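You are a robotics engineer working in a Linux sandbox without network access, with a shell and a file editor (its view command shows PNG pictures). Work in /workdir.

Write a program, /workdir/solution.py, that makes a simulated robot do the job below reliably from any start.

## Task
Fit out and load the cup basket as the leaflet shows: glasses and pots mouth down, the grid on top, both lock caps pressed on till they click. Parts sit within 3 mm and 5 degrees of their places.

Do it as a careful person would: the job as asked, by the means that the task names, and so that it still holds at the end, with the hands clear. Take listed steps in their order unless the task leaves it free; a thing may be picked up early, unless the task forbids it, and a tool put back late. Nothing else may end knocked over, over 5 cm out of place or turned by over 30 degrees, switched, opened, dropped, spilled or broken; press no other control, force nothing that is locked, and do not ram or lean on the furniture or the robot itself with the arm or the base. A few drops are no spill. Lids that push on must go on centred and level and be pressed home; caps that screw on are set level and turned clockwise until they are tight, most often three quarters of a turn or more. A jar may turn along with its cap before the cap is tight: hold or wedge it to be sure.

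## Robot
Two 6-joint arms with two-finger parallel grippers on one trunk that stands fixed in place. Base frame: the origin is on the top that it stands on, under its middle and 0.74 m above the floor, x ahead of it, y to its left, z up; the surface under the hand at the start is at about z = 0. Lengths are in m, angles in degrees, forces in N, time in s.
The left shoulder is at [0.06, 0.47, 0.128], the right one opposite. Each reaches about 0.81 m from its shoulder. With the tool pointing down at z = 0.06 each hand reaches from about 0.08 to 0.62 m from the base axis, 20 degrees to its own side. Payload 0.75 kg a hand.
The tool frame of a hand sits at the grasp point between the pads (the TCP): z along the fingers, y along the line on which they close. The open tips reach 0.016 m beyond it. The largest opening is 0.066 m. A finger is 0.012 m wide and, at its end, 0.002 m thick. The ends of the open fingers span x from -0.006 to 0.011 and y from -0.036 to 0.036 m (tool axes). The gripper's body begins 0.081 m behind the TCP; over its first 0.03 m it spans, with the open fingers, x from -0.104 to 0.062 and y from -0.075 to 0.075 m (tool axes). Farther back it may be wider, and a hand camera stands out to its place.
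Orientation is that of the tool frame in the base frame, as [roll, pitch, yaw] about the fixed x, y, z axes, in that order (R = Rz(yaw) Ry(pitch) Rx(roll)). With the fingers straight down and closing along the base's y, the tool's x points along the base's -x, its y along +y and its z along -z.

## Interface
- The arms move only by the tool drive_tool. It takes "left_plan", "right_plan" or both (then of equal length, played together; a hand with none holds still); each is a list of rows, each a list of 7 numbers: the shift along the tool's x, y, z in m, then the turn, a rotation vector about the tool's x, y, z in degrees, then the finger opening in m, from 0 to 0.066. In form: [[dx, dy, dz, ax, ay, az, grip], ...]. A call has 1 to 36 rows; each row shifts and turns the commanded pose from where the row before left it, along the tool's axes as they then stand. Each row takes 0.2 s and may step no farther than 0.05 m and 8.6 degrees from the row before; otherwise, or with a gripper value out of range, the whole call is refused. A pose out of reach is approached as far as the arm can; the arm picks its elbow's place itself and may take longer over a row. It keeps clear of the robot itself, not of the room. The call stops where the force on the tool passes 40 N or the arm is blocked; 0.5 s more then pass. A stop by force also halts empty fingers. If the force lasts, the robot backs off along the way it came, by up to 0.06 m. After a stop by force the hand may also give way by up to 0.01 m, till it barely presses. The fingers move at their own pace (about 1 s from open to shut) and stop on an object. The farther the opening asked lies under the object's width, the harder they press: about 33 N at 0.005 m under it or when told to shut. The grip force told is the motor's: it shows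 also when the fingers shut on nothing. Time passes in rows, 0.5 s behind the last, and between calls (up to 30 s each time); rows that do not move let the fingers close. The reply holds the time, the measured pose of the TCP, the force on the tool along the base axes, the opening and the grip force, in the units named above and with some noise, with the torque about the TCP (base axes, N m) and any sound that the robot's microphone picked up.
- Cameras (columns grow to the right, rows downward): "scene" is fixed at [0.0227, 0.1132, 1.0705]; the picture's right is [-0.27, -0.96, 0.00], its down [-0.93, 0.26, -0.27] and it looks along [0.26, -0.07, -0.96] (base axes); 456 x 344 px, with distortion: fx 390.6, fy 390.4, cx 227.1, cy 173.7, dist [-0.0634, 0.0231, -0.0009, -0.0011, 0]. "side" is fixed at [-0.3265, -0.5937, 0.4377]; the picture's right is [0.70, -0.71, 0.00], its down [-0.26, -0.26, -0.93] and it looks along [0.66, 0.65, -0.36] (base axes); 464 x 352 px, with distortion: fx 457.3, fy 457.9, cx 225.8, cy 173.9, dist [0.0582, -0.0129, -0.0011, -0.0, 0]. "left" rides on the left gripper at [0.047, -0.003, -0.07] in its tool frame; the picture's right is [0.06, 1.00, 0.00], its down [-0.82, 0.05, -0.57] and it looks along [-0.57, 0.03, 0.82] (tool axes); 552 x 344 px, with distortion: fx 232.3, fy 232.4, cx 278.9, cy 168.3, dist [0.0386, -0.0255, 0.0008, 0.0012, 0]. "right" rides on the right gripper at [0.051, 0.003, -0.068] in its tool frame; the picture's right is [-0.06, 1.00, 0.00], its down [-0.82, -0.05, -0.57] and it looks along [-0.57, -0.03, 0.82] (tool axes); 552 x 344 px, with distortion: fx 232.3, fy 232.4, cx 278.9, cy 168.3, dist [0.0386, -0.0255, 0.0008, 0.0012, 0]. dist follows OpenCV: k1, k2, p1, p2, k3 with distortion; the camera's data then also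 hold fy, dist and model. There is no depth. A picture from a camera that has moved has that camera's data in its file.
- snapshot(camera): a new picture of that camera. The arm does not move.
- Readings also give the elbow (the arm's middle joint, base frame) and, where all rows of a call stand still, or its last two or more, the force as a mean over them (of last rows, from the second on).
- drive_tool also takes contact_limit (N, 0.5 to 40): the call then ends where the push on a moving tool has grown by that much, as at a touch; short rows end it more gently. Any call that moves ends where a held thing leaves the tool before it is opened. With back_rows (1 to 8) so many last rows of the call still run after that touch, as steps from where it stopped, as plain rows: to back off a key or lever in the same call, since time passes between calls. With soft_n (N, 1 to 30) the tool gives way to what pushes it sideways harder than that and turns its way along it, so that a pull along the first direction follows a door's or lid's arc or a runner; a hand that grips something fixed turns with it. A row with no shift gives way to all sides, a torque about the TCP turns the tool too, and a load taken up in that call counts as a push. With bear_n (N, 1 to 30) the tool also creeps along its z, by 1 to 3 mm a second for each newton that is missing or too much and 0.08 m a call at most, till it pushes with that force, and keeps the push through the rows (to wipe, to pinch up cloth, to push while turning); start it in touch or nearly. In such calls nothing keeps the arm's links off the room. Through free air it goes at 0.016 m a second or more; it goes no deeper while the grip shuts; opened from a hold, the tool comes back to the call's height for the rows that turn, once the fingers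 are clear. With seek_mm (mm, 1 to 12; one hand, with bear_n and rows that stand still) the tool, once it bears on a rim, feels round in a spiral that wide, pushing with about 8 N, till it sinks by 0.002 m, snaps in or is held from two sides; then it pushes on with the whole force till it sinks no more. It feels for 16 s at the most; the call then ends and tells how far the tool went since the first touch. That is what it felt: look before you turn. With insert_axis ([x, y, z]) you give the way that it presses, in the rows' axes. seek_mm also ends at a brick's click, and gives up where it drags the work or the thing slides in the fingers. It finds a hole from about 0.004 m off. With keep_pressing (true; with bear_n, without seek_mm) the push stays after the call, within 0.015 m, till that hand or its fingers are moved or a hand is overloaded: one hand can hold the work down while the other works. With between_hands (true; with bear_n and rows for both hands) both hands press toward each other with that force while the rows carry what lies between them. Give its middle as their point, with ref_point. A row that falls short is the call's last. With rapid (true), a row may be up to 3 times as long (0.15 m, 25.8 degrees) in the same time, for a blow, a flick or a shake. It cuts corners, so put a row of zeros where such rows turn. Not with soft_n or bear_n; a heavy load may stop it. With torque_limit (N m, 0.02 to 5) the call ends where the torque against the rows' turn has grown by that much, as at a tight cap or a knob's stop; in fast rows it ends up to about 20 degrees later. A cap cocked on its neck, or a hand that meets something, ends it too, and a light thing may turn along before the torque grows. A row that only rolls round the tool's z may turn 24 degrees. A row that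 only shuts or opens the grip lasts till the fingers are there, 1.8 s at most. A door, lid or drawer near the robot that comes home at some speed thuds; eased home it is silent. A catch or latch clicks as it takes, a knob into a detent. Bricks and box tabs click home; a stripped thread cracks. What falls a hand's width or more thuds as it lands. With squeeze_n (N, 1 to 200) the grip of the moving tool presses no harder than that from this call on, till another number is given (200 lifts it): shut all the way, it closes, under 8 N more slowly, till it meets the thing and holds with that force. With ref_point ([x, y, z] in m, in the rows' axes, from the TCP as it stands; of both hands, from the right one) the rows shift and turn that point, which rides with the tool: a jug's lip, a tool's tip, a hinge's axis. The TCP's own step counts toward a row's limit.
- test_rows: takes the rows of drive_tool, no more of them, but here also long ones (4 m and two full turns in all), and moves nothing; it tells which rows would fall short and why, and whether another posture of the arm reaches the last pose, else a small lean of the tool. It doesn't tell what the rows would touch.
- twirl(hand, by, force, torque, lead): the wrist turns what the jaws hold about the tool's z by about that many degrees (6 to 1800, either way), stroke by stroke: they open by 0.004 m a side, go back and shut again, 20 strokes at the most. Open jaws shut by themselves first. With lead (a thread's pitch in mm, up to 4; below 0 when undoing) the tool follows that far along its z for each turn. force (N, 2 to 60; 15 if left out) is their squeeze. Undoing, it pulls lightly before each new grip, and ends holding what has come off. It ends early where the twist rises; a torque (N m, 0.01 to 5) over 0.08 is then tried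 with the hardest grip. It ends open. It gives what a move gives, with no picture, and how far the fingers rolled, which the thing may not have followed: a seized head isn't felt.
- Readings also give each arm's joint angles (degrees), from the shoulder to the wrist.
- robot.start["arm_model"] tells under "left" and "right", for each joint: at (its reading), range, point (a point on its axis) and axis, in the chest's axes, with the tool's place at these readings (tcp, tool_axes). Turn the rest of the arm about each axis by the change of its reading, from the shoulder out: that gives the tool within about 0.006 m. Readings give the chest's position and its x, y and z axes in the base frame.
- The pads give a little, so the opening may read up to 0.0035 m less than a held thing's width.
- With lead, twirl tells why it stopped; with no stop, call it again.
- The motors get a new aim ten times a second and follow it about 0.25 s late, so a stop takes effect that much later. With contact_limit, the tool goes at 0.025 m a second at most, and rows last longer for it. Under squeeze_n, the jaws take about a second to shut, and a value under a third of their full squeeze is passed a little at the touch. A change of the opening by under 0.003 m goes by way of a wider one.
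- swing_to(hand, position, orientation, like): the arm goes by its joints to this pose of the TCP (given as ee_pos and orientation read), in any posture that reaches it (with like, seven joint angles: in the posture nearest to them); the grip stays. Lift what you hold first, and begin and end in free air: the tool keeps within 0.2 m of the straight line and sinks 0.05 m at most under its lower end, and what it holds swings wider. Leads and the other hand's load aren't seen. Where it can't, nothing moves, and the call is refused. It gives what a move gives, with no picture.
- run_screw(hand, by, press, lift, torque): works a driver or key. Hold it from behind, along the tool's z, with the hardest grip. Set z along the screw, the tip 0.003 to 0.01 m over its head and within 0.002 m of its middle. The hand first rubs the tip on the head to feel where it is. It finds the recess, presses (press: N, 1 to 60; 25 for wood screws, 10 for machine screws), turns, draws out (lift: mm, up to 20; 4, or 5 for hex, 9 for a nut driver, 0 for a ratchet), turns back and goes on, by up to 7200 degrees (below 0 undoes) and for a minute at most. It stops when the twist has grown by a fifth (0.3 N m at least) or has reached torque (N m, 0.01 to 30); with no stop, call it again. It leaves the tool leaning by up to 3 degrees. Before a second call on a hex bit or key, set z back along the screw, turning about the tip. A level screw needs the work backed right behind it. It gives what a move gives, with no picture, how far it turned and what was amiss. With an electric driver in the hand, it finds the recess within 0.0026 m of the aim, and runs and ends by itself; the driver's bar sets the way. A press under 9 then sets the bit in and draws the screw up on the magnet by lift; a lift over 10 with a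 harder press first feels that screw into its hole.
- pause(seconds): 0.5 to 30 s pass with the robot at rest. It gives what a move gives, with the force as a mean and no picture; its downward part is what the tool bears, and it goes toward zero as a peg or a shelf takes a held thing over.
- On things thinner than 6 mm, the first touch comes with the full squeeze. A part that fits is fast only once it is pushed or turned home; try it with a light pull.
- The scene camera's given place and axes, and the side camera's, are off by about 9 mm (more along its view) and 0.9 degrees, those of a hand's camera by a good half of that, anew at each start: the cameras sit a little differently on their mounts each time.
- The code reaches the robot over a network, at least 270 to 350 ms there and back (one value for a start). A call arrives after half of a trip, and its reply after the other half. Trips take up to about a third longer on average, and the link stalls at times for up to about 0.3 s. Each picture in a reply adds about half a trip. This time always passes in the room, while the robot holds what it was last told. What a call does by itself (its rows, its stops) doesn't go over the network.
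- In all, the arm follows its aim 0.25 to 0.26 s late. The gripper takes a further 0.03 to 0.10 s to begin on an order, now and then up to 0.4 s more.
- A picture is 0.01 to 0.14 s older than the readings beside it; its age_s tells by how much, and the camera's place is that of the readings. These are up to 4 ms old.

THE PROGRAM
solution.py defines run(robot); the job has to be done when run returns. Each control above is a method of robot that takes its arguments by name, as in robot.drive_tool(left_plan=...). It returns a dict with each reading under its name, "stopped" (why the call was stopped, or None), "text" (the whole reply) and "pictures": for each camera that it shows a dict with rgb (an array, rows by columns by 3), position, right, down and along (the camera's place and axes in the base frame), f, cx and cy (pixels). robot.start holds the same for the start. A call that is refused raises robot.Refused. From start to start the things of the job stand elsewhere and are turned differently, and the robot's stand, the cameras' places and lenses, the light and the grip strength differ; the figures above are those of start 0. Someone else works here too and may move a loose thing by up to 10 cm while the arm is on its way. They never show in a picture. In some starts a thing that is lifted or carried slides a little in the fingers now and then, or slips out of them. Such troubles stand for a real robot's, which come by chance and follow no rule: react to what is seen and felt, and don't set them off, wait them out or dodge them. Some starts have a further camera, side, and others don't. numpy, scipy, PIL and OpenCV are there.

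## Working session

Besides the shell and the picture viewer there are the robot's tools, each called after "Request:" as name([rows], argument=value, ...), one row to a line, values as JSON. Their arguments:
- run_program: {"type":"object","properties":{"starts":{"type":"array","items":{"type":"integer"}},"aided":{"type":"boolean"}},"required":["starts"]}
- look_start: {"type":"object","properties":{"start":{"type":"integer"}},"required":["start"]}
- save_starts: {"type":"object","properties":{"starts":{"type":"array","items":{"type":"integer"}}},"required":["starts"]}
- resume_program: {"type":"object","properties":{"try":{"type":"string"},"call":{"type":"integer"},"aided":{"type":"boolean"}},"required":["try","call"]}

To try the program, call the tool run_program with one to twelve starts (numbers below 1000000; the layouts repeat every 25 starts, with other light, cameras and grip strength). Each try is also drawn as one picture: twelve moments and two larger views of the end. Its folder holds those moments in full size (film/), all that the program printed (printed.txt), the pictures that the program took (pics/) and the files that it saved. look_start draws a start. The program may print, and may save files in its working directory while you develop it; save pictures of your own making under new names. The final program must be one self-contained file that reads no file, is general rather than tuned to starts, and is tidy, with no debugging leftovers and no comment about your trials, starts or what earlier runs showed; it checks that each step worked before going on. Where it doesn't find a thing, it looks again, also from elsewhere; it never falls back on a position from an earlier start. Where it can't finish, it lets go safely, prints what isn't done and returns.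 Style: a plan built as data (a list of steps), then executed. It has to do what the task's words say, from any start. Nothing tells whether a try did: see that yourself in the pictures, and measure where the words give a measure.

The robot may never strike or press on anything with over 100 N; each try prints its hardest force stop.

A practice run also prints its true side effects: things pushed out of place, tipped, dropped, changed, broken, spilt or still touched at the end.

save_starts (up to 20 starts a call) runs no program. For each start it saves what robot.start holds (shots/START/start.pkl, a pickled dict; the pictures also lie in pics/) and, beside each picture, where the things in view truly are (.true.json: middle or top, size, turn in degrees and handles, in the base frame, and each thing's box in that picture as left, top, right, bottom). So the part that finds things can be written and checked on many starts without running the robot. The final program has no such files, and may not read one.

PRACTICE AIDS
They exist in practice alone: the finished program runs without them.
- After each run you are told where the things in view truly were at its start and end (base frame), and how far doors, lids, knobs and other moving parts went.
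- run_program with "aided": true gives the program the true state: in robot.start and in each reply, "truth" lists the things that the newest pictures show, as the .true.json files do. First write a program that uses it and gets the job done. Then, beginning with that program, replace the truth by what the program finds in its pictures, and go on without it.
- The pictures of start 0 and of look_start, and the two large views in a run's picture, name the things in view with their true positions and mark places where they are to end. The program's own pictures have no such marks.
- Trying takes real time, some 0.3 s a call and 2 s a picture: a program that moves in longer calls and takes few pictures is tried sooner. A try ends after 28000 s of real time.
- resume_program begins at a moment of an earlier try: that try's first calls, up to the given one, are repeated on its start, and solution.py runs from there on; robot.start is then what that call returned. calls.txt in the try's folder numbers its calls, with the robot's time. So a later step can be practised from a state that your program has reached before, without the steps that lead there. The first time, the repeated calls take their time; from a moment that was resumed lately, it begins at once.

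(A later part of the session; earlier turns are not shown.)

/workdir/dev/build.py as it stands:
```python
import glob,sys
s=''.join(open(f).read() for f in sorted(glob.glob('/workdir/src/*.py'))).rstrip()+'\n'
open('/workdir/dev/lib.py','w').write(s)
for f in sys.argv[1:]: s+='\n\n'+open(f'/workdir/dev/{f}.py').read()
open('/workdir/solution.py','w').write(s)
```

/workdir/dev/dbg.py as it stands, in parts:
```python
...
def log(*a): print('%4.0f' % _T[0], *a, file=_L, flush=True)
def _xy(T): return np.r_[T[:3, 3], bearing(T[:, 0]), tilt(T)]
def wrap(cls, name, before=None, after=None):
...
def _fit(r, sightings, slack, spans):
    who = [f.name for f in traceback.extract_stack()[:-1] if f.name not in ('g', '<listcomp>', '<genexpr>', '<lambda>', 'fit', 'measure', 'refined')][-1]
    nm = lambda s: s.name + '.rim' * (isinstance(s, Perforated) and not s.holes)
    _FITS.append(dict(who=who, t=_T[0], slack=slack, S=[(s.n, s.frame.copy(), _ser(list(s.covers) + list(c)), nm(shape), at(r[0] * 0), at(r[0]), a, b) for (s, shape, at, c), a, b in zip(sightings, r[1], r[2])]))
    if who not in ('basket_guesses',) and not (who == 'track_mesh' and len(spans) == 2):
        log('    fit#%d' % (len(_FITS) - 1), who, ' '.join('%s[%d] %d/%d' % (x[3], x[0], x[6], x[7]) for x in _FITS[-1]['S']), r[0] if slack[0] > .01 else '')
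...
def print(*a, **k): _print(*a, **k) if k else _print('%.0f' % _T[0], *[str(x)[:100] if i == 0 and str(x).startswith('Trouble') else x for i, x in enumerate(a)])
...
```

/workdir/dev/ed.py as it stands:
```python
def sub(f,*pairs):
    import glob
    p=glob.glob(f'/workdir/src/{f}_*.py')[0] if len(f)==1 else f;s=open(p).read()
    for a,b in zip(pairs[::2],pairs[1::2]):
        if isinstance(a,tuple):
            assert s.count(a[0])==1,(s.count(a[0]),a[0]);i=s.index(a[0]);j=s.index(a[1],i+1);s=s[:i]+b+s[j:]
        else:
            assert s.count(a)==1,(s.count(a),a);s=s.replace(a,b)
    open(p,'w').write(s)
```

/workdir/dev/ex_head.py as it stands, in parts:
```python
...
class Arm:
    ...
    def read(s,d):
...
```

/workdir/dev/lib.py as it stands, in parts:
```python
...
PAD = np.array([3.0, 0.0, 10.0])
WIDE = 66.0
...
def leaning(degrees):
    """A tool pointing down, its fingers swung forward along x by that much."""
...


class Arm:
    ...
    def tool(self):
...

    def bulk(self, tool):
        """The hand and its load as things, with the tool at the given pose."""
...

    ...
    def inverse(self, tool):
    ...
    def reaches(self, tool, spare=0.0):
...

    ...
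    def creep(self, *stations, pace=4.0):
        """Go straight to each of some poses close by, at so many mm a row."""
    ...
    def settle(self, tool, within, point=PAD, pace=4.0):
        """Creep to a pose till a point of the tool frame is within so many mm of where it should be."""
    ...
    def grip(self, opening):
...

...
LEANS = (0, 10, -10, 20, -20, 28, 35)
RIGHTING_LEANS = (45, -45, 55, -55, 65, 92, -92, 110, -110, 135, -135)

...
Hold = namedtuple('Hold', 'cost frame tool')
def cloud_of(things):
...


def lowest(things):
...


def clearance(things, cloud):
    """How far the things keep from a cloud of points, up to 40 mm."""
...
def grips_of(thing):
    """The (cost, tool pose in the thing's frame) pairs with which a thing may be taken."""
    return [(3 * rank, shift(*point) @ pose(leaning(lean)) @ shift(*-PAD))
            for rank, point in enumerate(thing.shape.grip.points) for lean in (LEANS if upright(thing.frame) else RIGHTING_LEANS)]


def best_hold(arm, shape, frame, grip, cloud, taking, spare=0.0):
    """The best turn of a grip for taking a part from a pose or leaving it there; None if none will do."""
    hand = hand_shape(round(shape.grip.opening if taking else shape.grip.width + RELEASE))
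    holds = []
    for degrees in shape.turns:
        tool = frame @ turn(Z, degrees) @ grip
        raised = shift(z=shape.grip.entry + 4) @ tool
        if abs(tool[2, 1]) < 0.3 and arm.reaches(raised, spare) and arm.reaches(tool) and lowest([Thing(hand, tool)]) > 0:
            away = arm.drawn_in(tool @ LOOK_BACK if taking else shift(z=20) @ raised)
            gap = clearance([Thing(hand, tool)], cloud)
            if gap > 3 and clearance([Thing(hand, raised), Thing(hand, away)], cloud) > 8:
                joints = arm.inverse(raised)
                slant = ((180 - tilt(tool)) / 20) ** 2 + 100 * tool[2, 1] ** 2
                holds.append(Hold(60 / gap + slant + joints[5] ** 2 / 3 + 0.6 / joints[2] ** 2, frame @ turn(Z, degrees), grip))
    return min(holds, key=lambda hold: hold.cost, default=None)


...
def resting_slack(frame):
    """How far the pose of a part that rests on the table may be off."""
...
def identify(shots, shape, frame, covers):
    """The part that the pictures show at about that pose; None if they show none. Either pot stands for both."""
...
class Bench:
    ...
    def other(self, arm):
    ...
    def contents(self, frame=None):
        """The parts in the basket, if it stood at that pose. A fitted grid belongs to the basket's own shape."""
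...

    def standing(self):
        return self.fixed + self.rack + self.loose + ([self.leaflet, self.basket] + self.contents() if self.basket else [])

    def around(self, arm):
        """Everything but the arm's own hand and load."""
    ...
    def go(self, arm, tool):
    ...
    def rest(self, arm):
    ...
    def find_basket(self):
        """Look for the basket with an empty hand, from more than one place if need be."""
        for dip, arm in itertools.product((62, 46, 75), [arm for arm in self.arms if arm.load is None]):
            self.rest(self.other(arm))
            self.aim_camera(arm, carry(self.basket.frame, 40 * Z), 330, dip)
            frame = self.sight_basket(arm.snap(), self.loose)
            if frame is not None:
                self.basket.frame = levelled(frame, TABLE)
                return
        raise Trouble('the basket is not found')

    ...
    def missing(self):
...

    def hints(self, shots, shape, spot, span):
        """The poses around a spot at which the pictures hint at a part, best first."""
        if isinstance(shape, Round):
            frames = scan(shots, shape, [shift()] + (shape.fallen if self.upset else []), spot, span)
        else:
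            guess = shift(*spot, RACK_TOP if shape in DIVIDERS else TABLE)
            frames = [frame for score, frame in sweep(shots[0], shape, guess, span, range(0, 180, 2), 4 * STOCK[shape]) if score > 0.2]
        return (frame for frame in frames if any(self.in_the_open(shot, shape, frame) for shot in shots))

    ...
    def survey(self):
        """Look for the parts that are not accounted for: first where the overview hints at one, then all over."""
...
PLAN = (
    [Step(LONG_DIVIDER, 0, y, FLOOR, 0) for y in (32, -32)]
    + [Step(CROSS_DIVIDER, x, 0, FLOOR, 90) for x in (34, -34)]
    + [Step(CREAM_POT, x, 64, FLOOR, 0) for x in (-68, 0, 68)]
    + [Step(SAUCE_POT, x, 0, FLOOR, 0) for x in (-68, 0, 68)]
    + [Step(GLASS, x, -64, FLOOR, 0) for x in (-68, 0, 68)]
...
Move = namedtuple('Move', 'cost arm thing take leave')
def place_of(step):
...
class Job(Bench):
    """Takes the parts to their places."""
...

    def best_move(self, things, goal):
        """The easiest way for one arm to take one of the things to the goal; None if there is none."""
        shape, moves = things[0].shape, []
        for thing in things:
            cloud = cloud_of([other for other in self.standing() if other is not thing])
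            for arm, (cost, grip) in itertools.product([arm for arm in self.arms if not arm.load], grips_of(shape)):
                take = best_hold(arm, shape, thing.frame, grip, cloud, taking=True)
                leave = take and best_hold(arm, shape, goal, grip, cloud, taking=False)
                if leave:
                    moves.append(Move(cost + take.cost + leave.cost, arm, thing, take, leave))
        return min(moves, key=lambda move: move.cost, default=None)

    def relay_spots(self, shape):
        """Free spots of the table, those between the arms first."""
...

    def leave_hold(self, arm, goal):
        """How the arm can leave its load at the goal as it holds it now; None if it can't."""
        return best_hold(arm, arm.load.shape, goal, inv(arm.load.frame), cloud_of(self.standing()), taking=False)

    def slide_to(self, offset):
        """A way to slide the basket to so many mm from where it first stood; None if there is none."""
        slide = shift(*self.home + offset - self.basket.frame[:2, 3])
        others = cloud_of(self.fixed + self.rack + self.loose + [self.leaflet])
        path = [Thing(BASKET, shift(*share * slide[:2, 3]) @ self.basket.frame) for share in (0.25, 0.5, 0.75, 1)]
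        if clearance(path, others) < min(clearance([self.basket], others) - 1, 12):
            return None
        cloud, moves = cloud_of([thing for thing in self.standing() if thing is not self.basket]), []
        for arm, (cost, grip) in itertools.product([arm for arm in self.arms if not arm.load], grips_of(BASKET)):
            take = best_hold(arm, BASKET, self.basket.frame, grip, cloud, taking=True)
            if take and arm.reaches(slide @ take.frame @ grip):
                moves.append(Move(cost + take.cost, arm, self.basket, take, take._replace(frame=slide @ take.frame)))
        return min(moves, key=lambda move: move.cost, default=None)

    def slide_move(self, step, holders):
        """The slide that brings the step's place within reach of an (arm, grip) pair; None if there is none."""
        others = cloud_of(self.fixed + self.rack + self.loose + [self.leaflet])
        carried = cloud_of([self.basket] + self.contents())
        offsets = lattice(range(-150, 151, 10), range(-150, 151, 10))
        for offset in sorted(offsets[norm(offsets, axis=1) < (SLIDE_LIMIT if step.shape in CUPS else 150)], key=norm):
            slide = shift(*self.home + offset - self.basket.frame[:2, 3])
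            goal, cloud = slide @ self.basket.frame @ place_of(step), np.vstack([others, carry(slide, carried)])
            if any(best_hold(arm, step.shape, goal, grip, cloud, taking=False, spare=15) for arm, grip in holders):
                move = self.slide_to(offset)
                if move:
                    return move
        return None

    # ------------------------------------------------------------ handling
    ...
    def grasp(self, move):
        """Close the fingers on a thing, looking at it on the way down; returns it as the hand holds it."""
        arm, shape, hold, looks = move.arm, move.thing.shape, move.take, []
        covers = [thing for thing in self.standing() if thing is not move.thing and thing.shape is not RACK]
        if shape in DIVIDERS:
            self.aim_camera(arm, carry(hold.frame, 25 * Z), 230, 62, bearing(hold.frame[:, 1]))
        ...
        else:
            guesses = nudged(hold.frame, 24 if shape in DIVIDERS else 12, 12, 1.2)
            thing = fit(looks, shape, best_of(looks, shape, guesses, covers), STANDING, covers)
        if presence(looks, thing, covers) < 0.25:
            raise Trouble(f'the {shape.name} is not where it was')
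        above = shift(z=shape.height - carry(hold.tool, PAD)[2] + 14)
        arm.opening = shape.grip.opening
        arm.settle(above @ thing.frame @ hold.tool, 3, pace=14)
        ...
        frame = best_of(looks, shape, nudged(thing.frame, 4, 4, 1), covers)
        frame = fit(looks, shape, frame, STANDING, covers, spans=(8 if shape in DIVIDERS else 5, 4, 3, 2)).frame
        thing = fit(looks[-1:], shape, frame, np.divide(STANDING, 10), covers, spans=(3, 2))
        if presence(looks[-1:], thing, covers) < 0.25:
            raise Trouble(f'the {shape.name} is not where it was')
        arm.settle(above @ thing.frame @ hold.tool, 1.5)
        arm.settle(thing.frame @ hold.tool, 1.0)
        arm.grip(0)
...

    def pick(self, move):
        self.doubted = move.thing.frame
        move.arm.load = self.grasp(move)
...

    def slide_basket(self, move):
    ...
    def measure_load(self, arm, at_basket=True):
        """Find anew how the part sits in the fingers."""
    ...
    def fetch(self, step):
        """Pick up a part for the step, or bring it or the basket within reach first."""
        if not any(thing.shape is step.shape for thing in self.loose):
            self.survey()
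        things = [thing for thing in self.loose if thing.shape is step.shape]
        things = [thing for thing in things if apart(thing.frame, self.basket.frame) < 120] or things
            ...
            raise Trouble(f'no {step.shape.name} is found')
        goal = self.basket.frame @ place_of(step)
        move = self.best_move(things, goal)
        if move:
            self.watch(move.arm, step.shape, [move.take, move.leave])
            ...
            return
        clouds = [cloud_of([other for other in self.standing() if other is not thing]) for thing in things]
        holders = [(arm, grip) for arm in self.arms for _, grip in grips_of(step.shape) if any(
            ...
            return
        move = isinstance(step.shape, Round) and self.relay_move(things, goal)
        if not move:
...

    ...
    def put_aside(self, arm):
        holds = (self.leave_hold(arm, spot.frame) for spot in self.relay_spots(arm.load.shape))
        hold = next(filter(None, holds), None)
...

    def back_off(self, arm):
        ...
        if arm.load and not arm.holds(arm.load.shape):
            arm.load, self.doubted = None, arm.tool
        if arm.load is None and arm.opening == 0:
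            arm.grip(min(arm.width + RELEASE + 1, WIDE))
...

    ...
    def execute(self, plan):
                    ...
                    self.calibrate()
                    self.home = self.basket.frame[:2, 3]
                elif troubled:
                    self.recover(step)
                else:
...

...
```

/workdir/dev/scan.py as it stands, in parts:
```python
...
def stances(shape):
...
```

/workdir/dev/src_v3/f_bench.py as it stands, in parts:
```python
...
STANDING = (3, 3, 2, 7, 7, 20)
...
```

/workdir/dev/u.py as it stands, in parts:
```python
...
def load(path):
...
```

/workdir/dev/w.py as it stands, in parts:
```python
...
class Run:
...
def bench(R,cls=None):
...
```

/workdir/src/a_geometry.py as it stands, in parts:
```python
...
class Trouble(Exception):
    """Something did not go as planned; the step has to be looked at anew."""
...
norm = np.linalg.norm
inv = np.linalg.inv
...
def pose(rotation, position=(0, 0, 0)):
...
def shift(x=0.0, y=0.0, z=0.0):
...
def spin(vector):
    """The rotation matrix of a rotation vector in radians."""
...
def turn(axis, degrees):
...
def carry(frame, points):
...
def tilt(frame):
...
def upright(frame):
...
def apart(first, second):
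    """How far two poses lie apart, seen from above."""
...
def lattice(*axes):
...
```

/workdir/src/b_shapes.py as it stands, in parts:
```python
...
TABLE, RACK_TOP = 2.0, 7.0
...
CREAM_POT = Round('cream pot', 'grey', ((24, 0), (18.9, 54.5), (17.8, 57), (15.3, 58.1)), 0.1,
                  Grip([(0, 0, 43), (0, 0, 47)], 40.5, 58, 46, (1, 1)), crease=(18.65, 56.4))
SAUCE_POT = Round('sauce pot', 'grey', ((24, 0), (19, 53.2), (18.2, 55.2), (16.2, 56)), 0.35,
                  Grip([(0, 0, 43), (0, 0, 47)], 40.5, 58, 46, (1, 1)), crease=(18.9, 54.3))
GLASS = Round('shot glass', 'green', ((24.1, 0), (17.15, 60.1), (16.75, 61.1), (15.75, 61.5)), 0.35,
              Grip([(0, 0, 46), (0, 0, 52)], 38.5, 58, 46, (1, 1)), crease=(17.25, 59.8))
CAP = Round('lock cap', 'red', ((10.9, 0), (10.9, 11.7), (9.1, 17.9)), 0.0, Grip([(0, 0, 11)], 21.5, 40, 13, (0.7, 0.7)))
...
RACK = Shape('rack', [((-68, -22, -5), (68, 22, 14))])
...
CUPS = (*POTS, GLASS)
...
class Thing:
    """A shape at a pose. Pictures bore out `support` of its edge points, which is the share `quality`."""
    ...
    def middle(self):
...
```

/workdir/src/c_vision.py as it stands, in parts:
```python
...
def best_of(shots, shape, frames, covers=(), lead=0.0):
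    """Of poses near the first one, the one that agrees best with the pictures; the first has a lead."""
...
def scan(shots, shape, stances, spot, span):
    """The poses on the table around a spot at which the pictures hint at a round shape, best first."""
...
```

View /workdir/v/a.png

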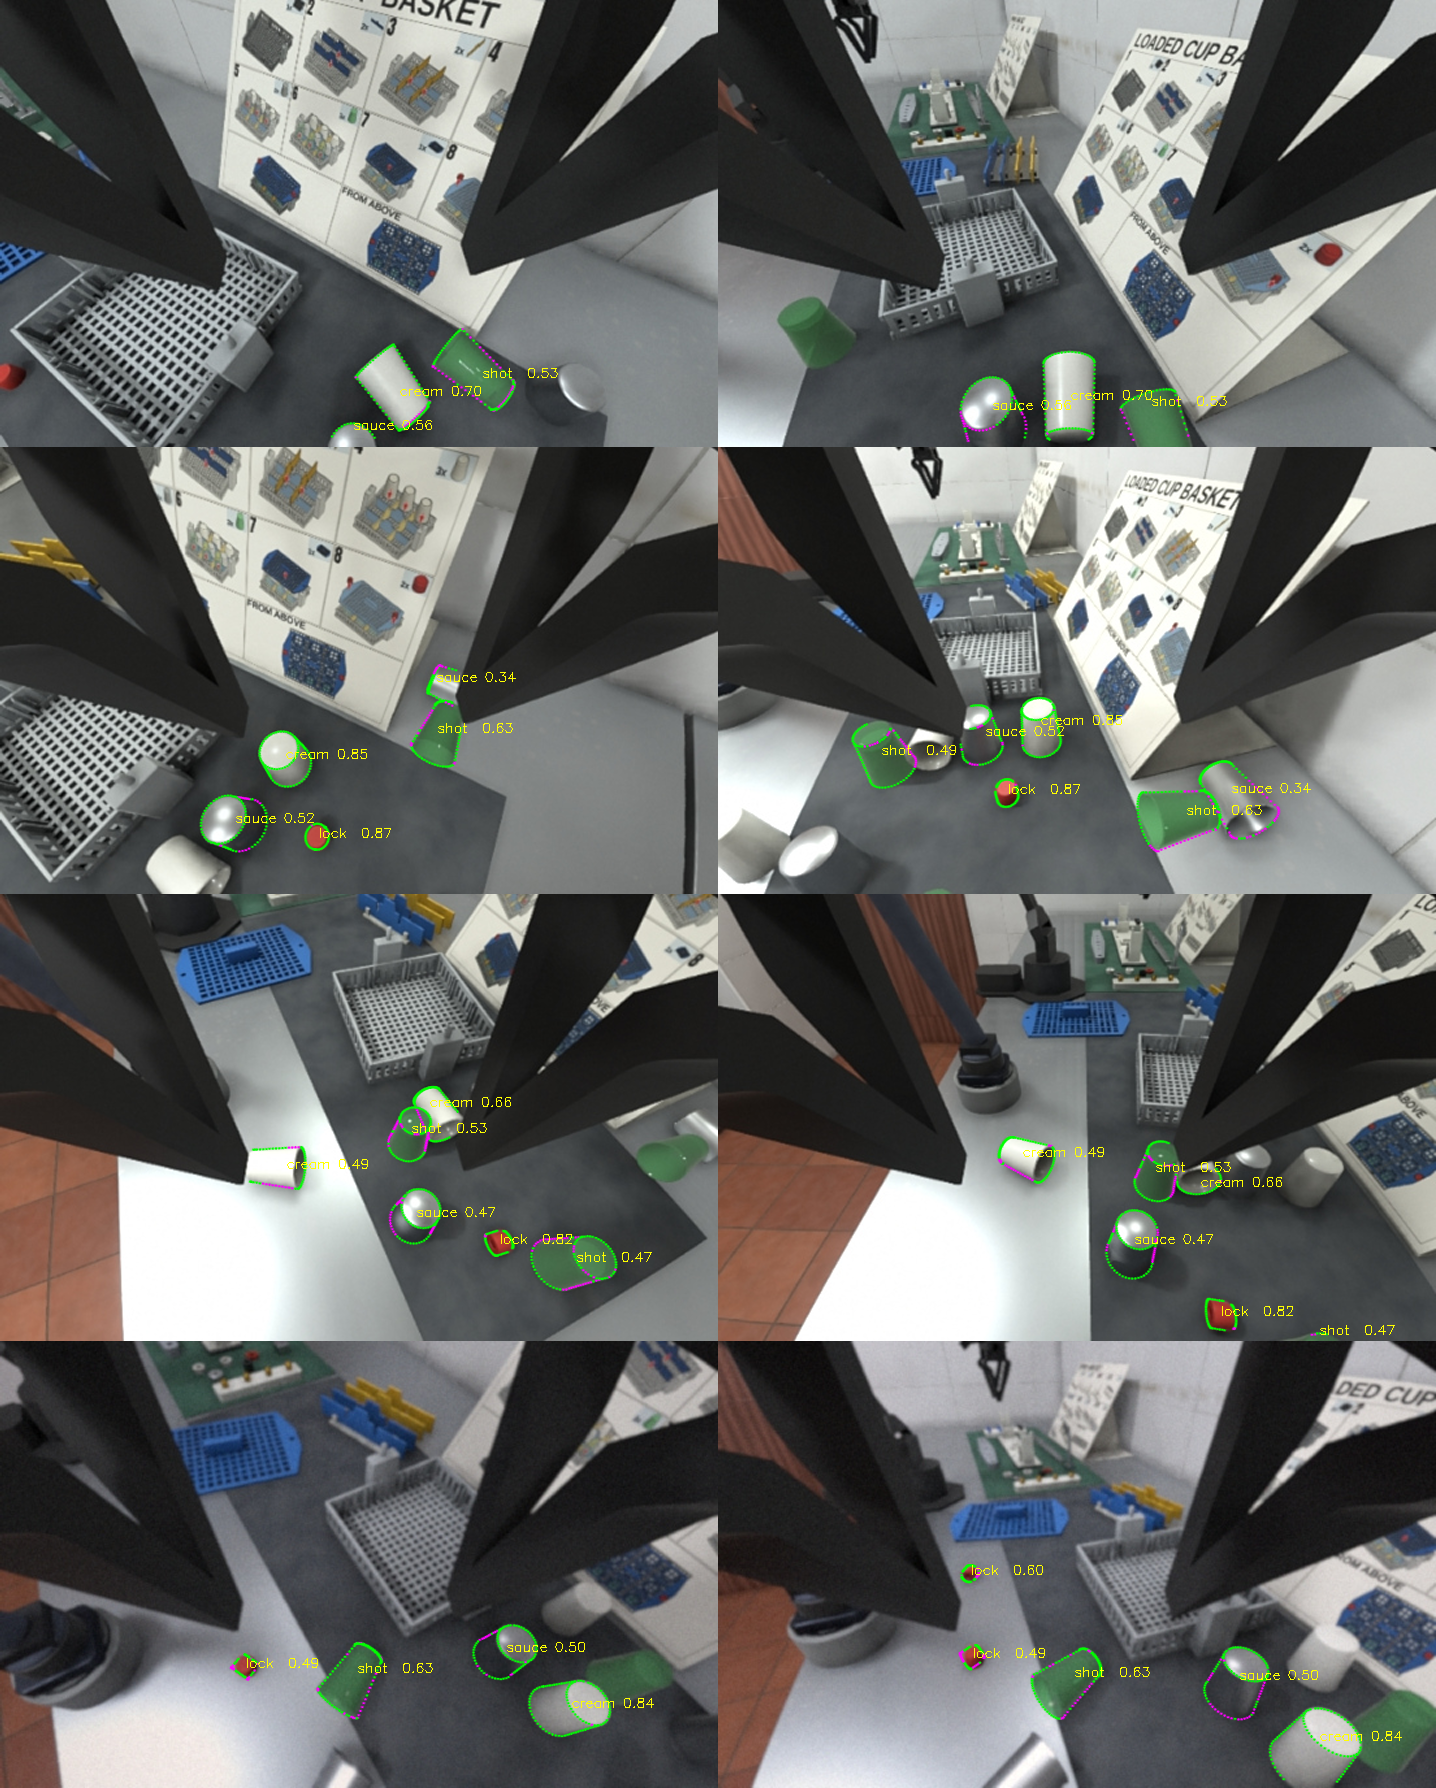

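```bash
cd /workdir && cat > dev/e1.py <<'E'
from ed import sub
sub('g', ('    def best_move(', '    def leave_hold'), '''    def takes(self, things):
        """The moves, as yet without an end, with which a free hand can take one of the things."""
        moves = []
        for thing, arm in itertools.product(things, [arm for arm in self.arms if not arm.load]):
            cloud = cloud_of(self.standing(but=thing))
            holds = [(cost, best_hold(arm, thing.shape, thing.frame, grip, cloud, taking=True)) for cost, grip in grips_of(thing)]
            moves += [Move(cost + take.cost, arm, thing, take, None) for cost, take in holds if take]
        return moves

    def best_move(self, takes, goal):
        """The easiest of these takes that can end at the goal; None if there is none."""
        moves = []
        for move in takes:
            cloud = cloud_of(self.standing(but=move.thing))
            leave = best_hold(move.arm, move.thing.shape, goal, move.take.tool, cloud, taking=False)
            if leave:
                moves.append(move._replace(cost=move.cost + leave.cost, leave=leave))
        return min(moves, key=lambda move: move.cost, default=None)

    def free_spots(self, shape):
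        """Poses at which a part could stand free on the table, those between the arms first."""
        cloud = cloud_of(self.standing())
        spots = sorted(lattice(range(110, 480, 30), range(-330, 331, 30), (TABLE,)), key=lambda spot: norm(spot - 200 * X))
        return (shift(*spot) for spot in spots if clearance([Thing(shape, shift(*spot))], cloud) > 38)

    def relay_move(self, takes, goal):
        """A move that stands a part where the goal can be reached from, or else lays it where it can be stood up."""
        shape = takes[0].thing.shape
        standing = [(spot, goal) for spot in self.free_spots(shape)]
        lying = [(spot @ stance, spot) for spot, _ in standing[::5] for stance in shape.fallen[::3]]
        for frame, onward in standing + lying * any(not upright(move.thing.frame) for move in takes):
            move = self.best_move(takes, frame)
            if move and self.best_move(self.takes([Thing(shape, frame)]), onward):
                return move
        return None

''',
('''        cloud, moves = cloud_of([thing for thing in self.standing() if thing is not self.basket]), []''', '''        return min(moves, key=lambda move: move.cost, default=None)

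    def slide_move'''), '''        moves = [move._replace(leave=move.take._replace(frame=slide @ move.take.frame)) for move in self.takes([self.basket])
                 if move.arm.reaches(slide @ move.take.frame @ move.take.tool)]
''',
'''        covers = [thing for thing in self.standing() if thing is not move.thing and thing.shape is not RACK]
''', '''        covers, slack = [thing for thing in self.standing(but=move.thing) if thing.shape is not RACK], resting_slack(hold.frame)
''',
'best_of(looks, shape, guesses, covers), STANDING, covers)', 'best_of(looks, shape, guesses, covers), slack, covers)',
'''        above = shift(z=shape.height - carry(hold.tool, PAD)[2] + 14)
''', '''        above = shift(z=cloud_of([thing])[:, 2].max() - carry(thing.frame @ hold.tool, PAD)[2] + 14)
''',
'frame, STANDING, covers, spans=(8', 'frame, slack, covers, spans=(8',
'np.divide(STANDING, 10)', 'slack / 10',
'''        arm.settle(above @ thing.frame @ hold.tool, 1.5)
''', '''        if shape is CAP and self.upset:
            self.confirm_stance(looks, thing, covers)
        arm.settle(above @ thing.frame @ hold.tool, 1.5)
''',
'''    def pick(self, move):
''', '''    def confirm_stance(self, looks, thing, covers):
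        """From afar a cap looks much the same whichever way it rests; close pictures tell."""
        frames = itertools.islice(scan(looks, thing.shape, self.stances(thing.shape), thing.middle[:2], 0), 12)
        seen = max(filter(None, (identify(looks, thing.shape, frame, covers) for frame in frames)),
                   key=lambda option: option.quality, default=thing)
        if seen.frame[:, 2] @ thing.frame[:, 2] < 0.95:
            self.loose, self.doubted = self.loose + [seen], None
            raise Trouble(f'the {thing.shape.name} rests otherwise than it seemed')

    def pick(self, move):
''',
'''        self.rest(self.other(arm))
        self.go(arm, shift(z=40) @ frame @ inv(arm.load.frame))
        self.measure_load(arm, at_basket=False)
        arm.settle(shift(z=20) @ frame @ inv(arm.load.frame), 1)
        arm.creep(shift(z=-4) @ frame @ inv(arm.load.frame), pace=2)
''', '''        self.rest(self.other(arm))
        self.go(arm, shift(z=50) @ frame @ inv(arm.load.frame))
        self.measure_load(arm, at_basket=False)
        arm.settle(shift(z=16) @ frame @ inv(arm.load.frame), 1)
        arm.creep(shift(z=-4) @ frame @ inv(arm.load.frame), pace=2)
''',
('''        if not any(thing.shape is step.shape for thing in self.loose):
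            self.survey()''', '''        things = [thing for thing in self.loose if thing.shape is step.shape]'''), '',
'''        goal = self.basket.frame @ place_of(step)
        move = self.best_move(things, goal)
''', '''        goal, takes = self.basket.frame @ place_of(step), self.takes(things)
        ready = [move for move in takes if upright(move.thing.frame)]
        move = self.best_move(ready, goal)
''',
('''        clouds = [cloud_of([other''', '''        if move:
            self.slide_basket(move)
            return
        move = isinstance'''), '''        move = ready and step.shape is not CAP and self.slide_move(step, [(move.arm, move.take.tool) for move in ready])
''',
'isinstance(step.shape, Round) and self.relay_move(things, goal)', 'takes and isinstance(step.shape, Round) and self.relay_move(takes, goal)',
'''(self.leave_hold(arm, spot.frame) for spot in self.relay_spots(arm.load.shape))''', '''(self.leave_hold(arm, spot) for spot in self.free_spots(arm.load.shape))''',
'''            arm.load, self.doubted = None, arm.tool
''', '''            arm.load, self.doubted, self.upset = None, arm.tool, True
''',
'''                    self.home = self.basket.frame[:2, 3]
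''', '''                    self.home = self.basket.frame[:2, 3]
                    self.survey()
''',
'''        offsets = lattice(range(-150, 151, 10), range(-150, 151, 10))
''', '''        holders = {(arm, grip.tobytes()): (arm, grip) for arm, grip in holders}.values()
        offsets = lattice(range(-150, 151, 10), range(-150, 151, 10))
''')
sub('f', '''    def standing(self):
        return self.fixed + self.rack + self.loose + ([self.leaflet, self.basket] + self.contents() if self.basket else [])
''', '''    def standing(self, but=None):
        things = self.fixed + self.rack + self.loose + ([self.leaflet, self.basket] + self.contents() if self.basket else [])
        return [thing for thing in things if thing is not but]
''',
'''    def hints(self''', '''    def stances(self, shape):
        """Once a part has slipped or gone missing, round parts are also looked for as they may have fallen."""
        return [shift()] + shape.fallen * self.upset

    def hints(self''',
'[shift()] + (shape.fallen if self.upset else [])', 'self.stances(shape)')
E
./py dev/e1.py && python3 dev/build.py dbg && cat > dev/t.py <<'E'
from w import *
rng=np.random.default_rng(1)
for s in (35,31,27,37):
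    R=Run('026_start%d'%s);J=bench(R)
    for k in range(10):
        rs=[t for t in J.map if isinstance(t.shape,Round)];t=rs[rng.integers(len(rs))];J.loose=[x for x in J.map if x is not t]
        while 1:
            th=Thing(t.shape,shift(*t.frame[:2,3]+rng.normal(0,35,2),TABLE)@t.shape.fallen[-1 if t.shape is CAP and k%2 else rng.integers(24)])
            if clearance(J.standing(),cloud_of([th]))>0 and apart(th.frame,J.basket.frame)>130: break
        J.loose.append(th);goal=J.basket.frame@place_of([p for p in PLAN if p.shape is t.shape][-1]);t0=time.time();o=[]
        for hop in range(3):
            T=J.takes([th]);m=T and J.relay_move(T,goal)
            if not m: o.append('FAIL takes %d gap %.0f'%(len(T),clearance(J.standing(but=th),cloud_of([th]))));break
            a,b=m.take.frame@m.take.tool,m.leave.frame@m.leave.tool
            o.append('%s n%d tilt %.0f/%.0f j%s/%s ->%s c%.0f'%(m.arm.name[0],len(T),180-tilt(a),180-tilt(b),np.degrees(m.arm.inverse(a))[3:].astype(int),np.degrees(m.arm.inverse(b))[3:].astype(int),m.leave.frame[:2,3].astype(int),m.cost))
            th=J.loose[-1]=Thing(th.shape,m.leave.frame)
            if upright(th.frame): break
        print(s,t.shape.name[:3],t.frame[:2,3].astype(int),'%.0fs'%(time.time()-t0),' | '.join(o))
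E
./py dev/t.py
```

```text
35 cre [ 266 -368] 2s r n8 tilt 3/3 j[-2 44 29]/[   3   68 -107] ->[140   0] c9 | r n16 tilt 34/65 j[ 21 103  68]/[-88  61 146] ->[140 -90] c37
35 sau [ 488 -341] 1s r n14 tilt 43/55 j[ 32 102  28]/[  45  100 -125] ->[170   0] c35
35 sau [ 394 -189] 0s FAIL takes 0 gap 8
35 sho [228 -74] 3s r n20 tilt 13/13 j[-15  56  79]/[-14  67  82] ->[169  30] c8 | r n25 tilt 42/55 j[  35  100 -120]/[-85  46 -49] ->[200 -60] c26
35 sho [ 478 -255] 2s r n8 tilt 13/13 j[ 15  60 -90]/[-14  63  87] ->[139   0] c10 | r n16 tilt 35/65 j[ 22 103  68]/[-87  61 145] ->[140 -90] c39
35 sho [ 381 -350] 2s r n12 tilt 13/13 j[  10   62 -140]/[-14  63  87] ->[139   0] c15 | r n16 tilt 35/65 j[ 22 103  68]/[-87  61 145] ->[140 -90] c39
35 sau [ 488 -341] 2s r n12 tilt 15/15 j[ 14  47 -54]/[-16  63  88] ->[142   0] c9 | r n16 tilt 34/65 j[ 21 103  68]/[-88  61 146] ->[140 -90] c39
35 sho [228 -74] 1s l n20 tilt 44/55 j[-37  14  23]/[98 33 51] ->[200   0] c26
35 cre [ 266 -368] 2s r n12 tilt 15/15 j[ 20  46 -98]/[-16  63  88] ->[140   0] c8 | r n16 tilt 34/65 j[ 21 103  68]/[-88  61 146] ->[140 -90] c37
35 loc [225 117] 0s FAIL takes 0 gap 40
31 sho [ 323 -362] 1s r n18 tilt 52/45 j[  73   54 -144]/[-78  30 -68] ->[170 -60] c18
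31 sau [ 227 -291] 2s r n6 tilt 21/15 j[ 13  61 -18]/[  6  40 159] ->[170 -88] c26 | l n21 tilt 40/55 j[-47  14  59]/[-42  96 -45] ->[170  60] c23
31 cre [ 417 -180] 0s FAIL takes 0 gap 0
31 sho [ 435 -251] 2s r n6 tilt 5/5 j[  -2   52 -147]/[ -1  67 -13] ->[170 -90] c11 | l n22 tilt 42/55 j[-55  12  67]/[-42  96 -45] ->[170  60] c22
31 sau [ 227 -291] 1s r n3 tilt 43/55 j[  68   45 -155]/[-82  49 -48] ->[170 -60] c47
31 loc [ 371 -246] 0s FAIL takes 0 gap 7
31 sho [ 241 -182] 2s r n2 tilt 38/38 j[-29  75 145]/[ 67  13 -83] ->[170 -90] c24 | l n22 tilt 42/55 j[-55  12  67]/[-42  96 -45] ->[170  60] c22
31 cre [ 143 -252] 1s l n19 tilt 50/45 j[-21  18  26]/[ -62   12 -106] ->[170 -60] c21
31 sho [ 241 -182] 2s r n12 tilt 13/13 j[-2 65 -8]/[  5  41 159] ->[170 -90] c10 | l n22 tilt 42/55 j[-55  12  67]/[-42  96 -45] ->[170  60] c22
31 sau [ 227 -291] 1s r n1 tilt 21/15 j[-20  27  -4]/[  6  41 -20] ->[170 -88] c32 | l n21 tilt 40/55 j[-47  14  59]/[-42  96 -45] ->[170  60] c23
27 sho [ 225 -167] 2s r n18 tilt 5/5 j[ 5 57 70]/[ 4 70 68] ->[169   0] c6 | r n24 tilt 32/65 j[27 88 55]/[-45 107 137] ->[230 -90] c26
27 sau [ 387 -235] 0s FAIL takes 0 gap 10
27 cre [ 398 -306] 2s r n6 tilt 15/15 j[  -7   33 -158]/[-16  62 -94] ->[170   0] c13 | r n24 tilt 30/65 j[26 87 55]/[  83   58 -127] ->[110  60] c22
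27 sau [ 497 -405] 1s r n16 tilt 40/55 j[ 26 107  42]/[-98  33 127] ->[200   0] c24
27 cre [ 189 -380] 2s r n8 tilt 15/15 j[ -8  58 -26]/[-16  62 -94] ->[170   0] c11 | r n24 tilt 30/65 j[26 87 55]/[  83   58 -127] ->[110  60] c22
27 loc [138 -94] 0s FAIL takes 0 gap 40
27 cre [ 464 -233] 2s r n6 tilt 3/3 j[ 1 70 28]/[ 3 69 69] ->[170   0] c10 | r n24 tilt 30/65 j[26 87 55]/[  83   58 -127] ->[110  60] c22
27 sau [ 497 -405] 1s r n18 tilt 40/55 j[ 24 105  37]/[-98  33 127] ->[200   0] c19
27 cre [ 398 -306] 1s r n4 tilt 30/65 j[-34  60 -59]/[  74   69 -129] ->[200   0] c37
27 sho [ 377 -404] 2s r n9 tilt 13/13 j[  -9   39 -146]/[-14  62 -95] ->[169   0] c13 | r n24 tilt 32/65 j[27 88 55]/[  83   58 -126] ->[110  60] c22
37 sho [ 359 -440] 1s r n16 tilt 53/45 j[  1 108 162]/[62 49 62] ->[110 -60] c28
37 loc [ 195 -105] 0s FAIL takes 0 gap 40
37 sho [ 443 -314] 1s r n6 tilt 32/65 j[ -38   13 -128]/[  45  107 -137] ->[110 -60] c36
37 cre [ 154 -338] 1s r n9 tilt 3/15 j[-1 49 15]/[   9   38 -107] ->[ 80 -60] c16 | r n16 tilt 40/55 j[  36   78 -130]/[-67  59 -63] ->[350 -30] c26
37 sau [ 189 -249] 1s r n7 tilt 3/3 j[  2  44 152]/[ 3 59 76] ->[ 82 -60] c15 | r n17 tilt 40/55 j[  36   78 -130]/[-67  59 -63] ->[350 -30] c26
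37 sho [ 359 -440] 1s r n20 tilt 42/55 j[23 84 26]/[  91   43 -133] ->[110 -60] c17
37 sau [ 387 -221] 1s r n9 tilt 34/65 j[51 15 83]/[  44  107 -138] ->[110 -60] c38
37 sau [ 189 -249] 1s r n5 tilt 52/45 j[-43  70 137]/[73 36 66] ->[110 -60] c38
37 sau [ 189 -249] 1s r n18 tilt 30/65 j[-5 79 -7]/[  44  107 -138] ->[110 -60] c22
37 sho [ 359 -440] 1s r n18 tilt 42/55 j[40 66 38]/[  91   43 -133] ->[110 -60] c17
```

```bash
cd /workdir && cat > dev/e1.py <<'E'
from ed import sub
sub('e', ('    return [(3 * rank', 'def best_hold'), '''    points, leans = thing.shape.grip.points, LEANS
    if not upright(thing.frame):
        points, leans = np.outer((0.65, 0.8, 0.4), thing.shape.height * Z), RIGHTING_LEANS
    return [(3 * rank, shift(*point) @ pose(leaning(lean)) @ shift(*-PAD)) for rank, point in enumerate(points) for lean in leans]


''',
'''                holds.append(Hold(60 / gap + slant + joints[5] ** 2 / 3 + 0.6 / joints[2] ** 2, frame @ turn(Z, degrees), grip))
''', '''                strain = 0.6 / joints[2] ** 2 + 0.2 / joints[4] ** 2 + joints[5] ** 2 / 3
                holds.append(Hold(60 / gap + slant + strain, frame @ turn(Z, degrees), grip))
''', '92, -92, 110, -110, 135, -135)', '92, -92, 110, -110, 140, -130)')
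sub('g', '''        move = takes and isinstance(step.shape, Round) and self.relay_move(takes, goal)
''', '''        takes = takes or self.takes(self.hindrances(things)[:1])
        move = takes and isinstance(step.shape, Round) and self.relay_move(takes, goal)
''',
'''    def free_spots(self''', '''    def hindrances(self, things):
        """The other round parts that crowd one of the things, the nearest first."""
        gaps = {other: clearance(things, cloud_of([other])) for other in self.loose
                if isinstance(other.shape, Round) and other not in things}
        return sorted((other for other in gaps if gaps[other] < 30), key=gaps.get)

    def free_spots(self''')
E
./py dev/e1.py && python3 dev/build.py dbg && ./py dev/t.py | grep "loc\|FAIL"; cat > dev/t4.py <<'E'
_pick = Job.pick; _todo = [CREAM_POT, SAUCE_POT, GLASS, CAP]
def _p(job, move):
    _pick(job, move); a = move.arm; shape = move.thing.shape
    if shape in _todo and upright(move.thing.frame):
        _todo.remove(shape); rng = np.random.default_rng(int(job.home[0] * 100) + len(_todo))
        for k in range(20):
            d = rng.uniform(0, 6.3); T = shift(z=rng.uniform(10, 50) if shape in CUPS else 12) @ pose(spin(np.r_[np.cos(d), np.sin(d), 0] * .85) @ a.tool[:3, :3], a.tool[:3, 3])
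            if a.reaches(T) and clearance(a.bulk(T), cloud_of(job.around(a))) > 15 and lowest(a.bulk(T)) > 12: job.go(a, T); break
        a.grip(WIDE); log('DROP', shape.name, a.tool[:3, 3]); raise Trouble('test drop ' + shape.name)
Job.pick = _p
wrap(Bench, 'detect', after=lambda r, s, sh, spot, shapes: s.upset and log('DETECT', [x.n for x in sh], np.array(spot), '; '.join('%s %s %.2f' % (t.shape.name, _xy(t.frame).round(), t.quality) for t in s.loose if not upright(t.frame) or t.shape is CAP), 'missing', [m.name for m in s.missing()]))
E
python3 - <<'E'
p='/workdir/dev/dbg.py';s=open(p).read()
s=s.replace("if who not in ('basket_guesses',)","if who not in ('basket_guesses','identify')")
open(p,'w').write(s)
E
python3 dev/build.py dbg t4
```

```text
35 sau [ 394 -189] 0s FAIL takes 0 gap 8
35 loc [225 117] 3s l n3 tilt 40/50 j[26 80 30]/[  12  117 -164] ->[200  81] c28 | l n36 tilt 35/55 j[-65  17 -91]/[  39  107 -134] ->[200  30] c27
31 cre [ 417 -180] 0s FAIL takes 0 gap 0
31 loc [ 371 -246] 0s FAIL takes 0 gap 7
27 sau [ 387 -235] 0s FAIL takes 0 gap 10
27 loc [138 -94] 1s l n4 tilt 50/40 j[-70  39 104]/[ 29 101  48] ->[193  -6] c24 | l n43 tilt 35/55 j[-43  53 -77]/[-47  97 123] ->[140 -30] c20
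37 loc [ 195 -105] 2s r n4 tilt 50/40 j[-88  41 136]/[49 49 86] ->[116  83] c26 | l n39 tilt 45/45 j[  83   36 -128]/[77 14 88] ->[200 -60] c24
```

Request:
run_program(starts=[60,31,27,37], aided=true)

```text
start 60: the program ran to its end; ended at 791 s after 395 calls; force stops 0; side effects: none; picture: runs/027_start60/film.png
truly, at the start (base frame, m): cup basket middle [0.384, 0.018, 0.048], turned 93.0 degrees; long divider middle [0.462, 0.312, 0.03], turned -106.0 degrees; cross divider middle [0.52, 0.296, 0.03], turned -106.0 degrees; long divider middle [0.491, 0.304, 0.03], turned -106.0 degrees; cross divider middle [0.549, 0.288, 0.03], turned -106.0 degrees; shot glass middle [0.229, -0.075, 0.033], turned 57.0 degrees; shot glass middle [0.38, -0.351, 0.033], turned 88.0 degrees; shot glass middle [0.478, -0.257, 0.033], turned 90.0 degrees; sauce pot middle [0.244, -0.225, 0.03], turned 68.0 degrees; sauce pot middle [0.395, -0.191, 0.03], turned 85.0 degrees; sauce pot middle [0.488, -0.343, 0.03], turned 57.0 degrees; cream pot middle [0.266, -0.369, 0.031], turned 63.0 degrees; cream pot middle [0.367, -0.271, 0.031], turned 99.0 degrees; cream pot middle [0.468, -0.165, 0.031], turned 115.0 degrees; cover grid middle [0.257, 0.328, 0.017], turned -3.0 degrees; lock cap middle [0.232, -0.294, 0.011], turned -75.0 degrees
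truly, at the end (base frame, m): cup basket middle [0.384, 0.018, 0.048], turned 93.0 degrees; long divider middle [0.416, 0.02, 0.03], turned -87.0 degrees; cross divider middle [0.386, -0.016, 0.03], turned 3.0 degrees; long divider middle [0.352, 0.016, 0.03], turned -87.0 degrees; cross divider middle [0.383, 0.051, 0.03], turned 3.0 degrees; shot glass middle [0.229, -0.075, 0.033], turned 57.0 degrees; shot glass middle [0.38, -0.351, 0.033], turned 88.0 degrees; shot glass middle [0.478, -0.257, 0.033], turned 90.0 degrees; sauce pot middle [0.244, -0.225, 0.03], turned 68.0 degrees; sauce pot middle [0.395, -0.191, 0.03], turned 85.0 degrees; sauce pot middle [0.488, -0.343, 0.03], turned 57.0 degrees; cream pot middle [0.217, -0.442, 0.021], turned -42.0 degrees; cream pot middle [0.443, 0.091, 0.036], turned 162.0 degrees; cream pot middle [0.446, 0.02, 0.036], turned 135.0 degrees; cover grid middle [0.257, 0.328, 0.017], turned -3.0 degrees; lock cap middle [0.232, -0.294, 0.011], turned -75.0 degrees
391 Trouble: test drop cream pot.
533 Trouble: the right arm stopped: a pose was out of reach.
577 Trouble: the right arm stopped: a pose was out of reach.
622 Trouble: the right arm stopped: a pose was out of reach.
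666 Trouble: the right arm stopped: a pose was out of reach.
711 Trouble: the right arm stopped: a pose was out of reach.
756 Trouble: the right arm stopped: a pose was out of reach.
791 Not done: the cream pot at x = 68, y = 64 mm in the basket.
791 Not done: the sauce pot at x = -68, y = 0 mm in the basket.
791 Not done: the sauce pot at x = 0, y = 0 mm in the basket.
791 Not done: the sauce pot at x = 68, y = 0 mm in the basket.
791 Not done: the shot glass at x = -68, y = -64 mm in the basket.
791 Not done: the shot glass at x = 0, y = -64 mm in the basket.
791 Not done: the shot glass at x = 68, y = -64 mm in the basket.
791 Not done: the grid at x = 0, y = 0 mm in the basket.
791 Not done: the lock cap at x = -113, y = 0 mm in the basket.
791 Not done: the lock cap at x = 113, y = 0 mm in the basket.
791 end t=791 cpu=122 shots=147

start 31: the program ran to its end; ended at 1419 s after 775 calls; force stops 0; side effects: none; picture: runs/027_start31/film.png
truly, at the start (base frame, m): 
truly, at the end (base frame, m): cup basket middle [0.348, 0.018, 0.048], turned -97.0 degrees; long divider middle [0.38, 0.014, 0.03], turned -97.0 degrees; cross divider middle [0.344, -0.016, 0.03], turned -7.0 degrees; long divider middle [0.316, 0.021, 0.03], turned -97.0 degrees; cross divider middle [0.353, 0.051, 0.03], turned -7.0 degrees; shot glass middle [0.285, 0.026, 0.038], turned 53.0 degrees; shot glass middle [0.292, 0.093, 0.038], turned 147.0 degrees; shot glass middle [0.277, -0.042, 0.038], turned -180.0 degrees; sauce pot middle [0.34, -0.049, 0.035], turned 106.0 degrees; sauce pot middle [0.356, 0.084, 0.035], turned 35.0 degrees; sauce pot middle [0.348, 0.018, 0.035], turned 17.0 degrees; cream pot middle [0.403, -0.058, 0.036], turned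 -129.0 degrees; cream pot middle [0.419, 0.078, 0.036], turned 93.0 degrees; cream pot middle [0.411, 0.011, 0.036], turned 129.0 degrees; cover grid middle [0.347, 0.018, 0.091], turned -97.0 degrees; lock cap middle [0.087, -0.007, 0.009], turned 34.0 degrees
427 Trouble: test drop cream pot.
673 Trouble: test drop sauce pot.
913 Trouble: test drop shot glass.
1255 Trouble: test drop lock cap.
1290 Trouble: the lock cap rests otherwise than it seemed.
1319 Trouble: the lock cap rests otherwise than it seemed.
1397 Trouble: the lock cap or its place is out of reach.
1406 Trouble: the lock cap or its place is out of reach.
1408 Trouble: the lock cap or its place is out of reach.
1410 Trouble: the lock cap or its place is out of reach.
1412 Trouble: the lock cap or its place is out of reach.
1413 Trouble: the lock cap or its place is out of reach.
1419 Not done: the lock cap at x = 113, y = 0 mm in the basket.
1419 end t=1419 cpu=141 shots=274

start 27: the program ran to its end; ended at 4830 s after 1590 calls; force stops 0; side effects: none; picture: runs/027_start27/film.png
truly, at the start (base frame, m): 
truly, at the end (base frame, m): cup basket middle [0.413, -0.06, 0.048], turned -95.0 degrees; long divider middle [0.444, -0.063, 0.03], turned -95.0 degrees; cross divider middle [0.41, -0.094, 0.03], turned -5.0 degrees; long divider middle [0.381, -0.057, 0.03], turned -95.0 degrees; cross divider middle [0.416, -0.026, 0.03], turned -5.0 degrees; shot glass middle [0.35, -0.054, 0.038], turned 54.0 degrees; shot glass middle [0.382, -0.574, 0.02], turned 93.0 degrees; shot glass middle [0.355, 0.015, 0.038], turned 96.0 degrees; sauce pot middle [0.419, 0.007, 0.035], turned 13.0 degrees; sauce pot middle [0.406, -0.128, 0.035], turned 83.0 degrees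; sauce pot middle [0.413, -0.059, 0.035], turned -157.0 degrees; cream pot middle [0.471, -0.133, 0.036], turned 36.0 degrees; cream pot middle [0.483, 0.001, 0.036], turned 67.0 degrees; cream pot middle [0.476, -0.065, 0.036], turned 127.0 degrees; cover grid middle [0.248, 0.266, 0.017], turned 167.0 degrees; lock cap middle [0.142, -0.095, 0.009], turned -108.0 degrees
267 slide [-70.  70.]
427 slide [ 59. -65.]
490 Trouble: test drop cream pot.
690 Trouble: test drop sauce pot.
884 Trouble: test drop shot glass.
1484 Trouble: the shot glass is not where it was.
2049 Trouble: no shot glass is found.
2593 Trouble: no shot glass is found.
3141 Trouble: no shot glass is found.
3727 Trouble: no shot glass is found.
4292 Trouble: no shot glass is found.
4830 Not done: the shot glass at x = 68, y = -64 mm in the basket.
4830 Not done: the grid at x = 0, y = 0 mm in the basket.
4830 Not done: the lock cap at x = -113, y = 0 mm in the basket.
4830 Not done: the lock cap at x = 113, y = 0 mm in the basket.
4830 end t=4830 cpu=1808 shots=684

start 37: the program ran to its end; ended at 816 s after 394 calls; force stops 0; side effects: none; picture: runs/027_start37/film.png
truly, at the start (base frame, m): 
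truly, at the end (base frame, m): cup basket middle [0.356, -0.013, 0.048], turned -92.0 degrees; long divider middle [0.388, -0.015, 0.03], turned -92.0 degrees; cross divider middle [0.355, -0.048, 0.03], turned -2.0 degrees; long divider middle [0.324, -0.012, 0.03], turned -92.0 degrees; cross divider middle [0.358, 0.02, 0.03], turned -2.0 degrees; shot glass middle [0.284, -0.233, 0.033], turned 86.0 degrees; shot glass middle [0.359, -0.438, 0.033], turned 69.0 degrees; shot glass middle [0.445, -0.314, 0.033], turned 84.0 degrees; sauce pot middle [0.19, -0.248, 0.029], turned 122.0 degrees; sauce pot middle [0.389, -0.222, 0.03], turned 84.0 degrees; sauce pot middle [0.533, -0.375, 0.03], turned 100.0 degrees; cream pot middle [0.42, -0.016, 0.036], turned -177.0 degrees; cream pot middle [0.344, -0.267, 0.023], turned 144.0 degrees; cream pot middle [0.423, 0.053, 0.036], turned 48.0 degrees; cover grid middle [0.23, 0.243, 0.017], turned 22.0 degrees; lock cap middle [0.197, -0.104, 0.009], turned 92.0 degrees
276 slide [-30.  40.]
457 Trouble: test drop cream pot.
613 Trouble: the right arm stopped: a pose was out of reach.
647 Trouble: the right arm stopped: a pose was out of reach.
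681 Trouble: the right arm stopped: a pose was out of reach.
715 Trouble: the right arm stopped: a pose was out of reach.
748 Trouble: the right arm stopped: a pose was out of reach.
782 Trouble: the right arm stopped: a pose was out of reach.
816 Not done: the cream pot at x = 68, y = 64 mm in the basket.
816 Not done: the sauce pot at x = -68, y = 0 mm in the basket.
816 Not done: the sauce pot at x = 0, y = 0 mm in the basket.
816 Not done: the sauce pot at x = 68, y = 0 mm in the basket.
816 Not done: the shot glass at x = -68, y = -64 mm in the basket.
816 Not done: the shot glass at x = 0, y = -64 mm in the basket.
816 Not done: the shot glass at x = 68, y = -64 mm in the basket.
816 Not done: the grid at x = 0, y = 0 mm in the basket.
816 Not done: the lock cap at x = -113, y = 0 mm in the basket.
816 Not done: the lock cap at x = 113, y = 0 mm in the basket.
816 end t=816 cpu=125 shots=146
```

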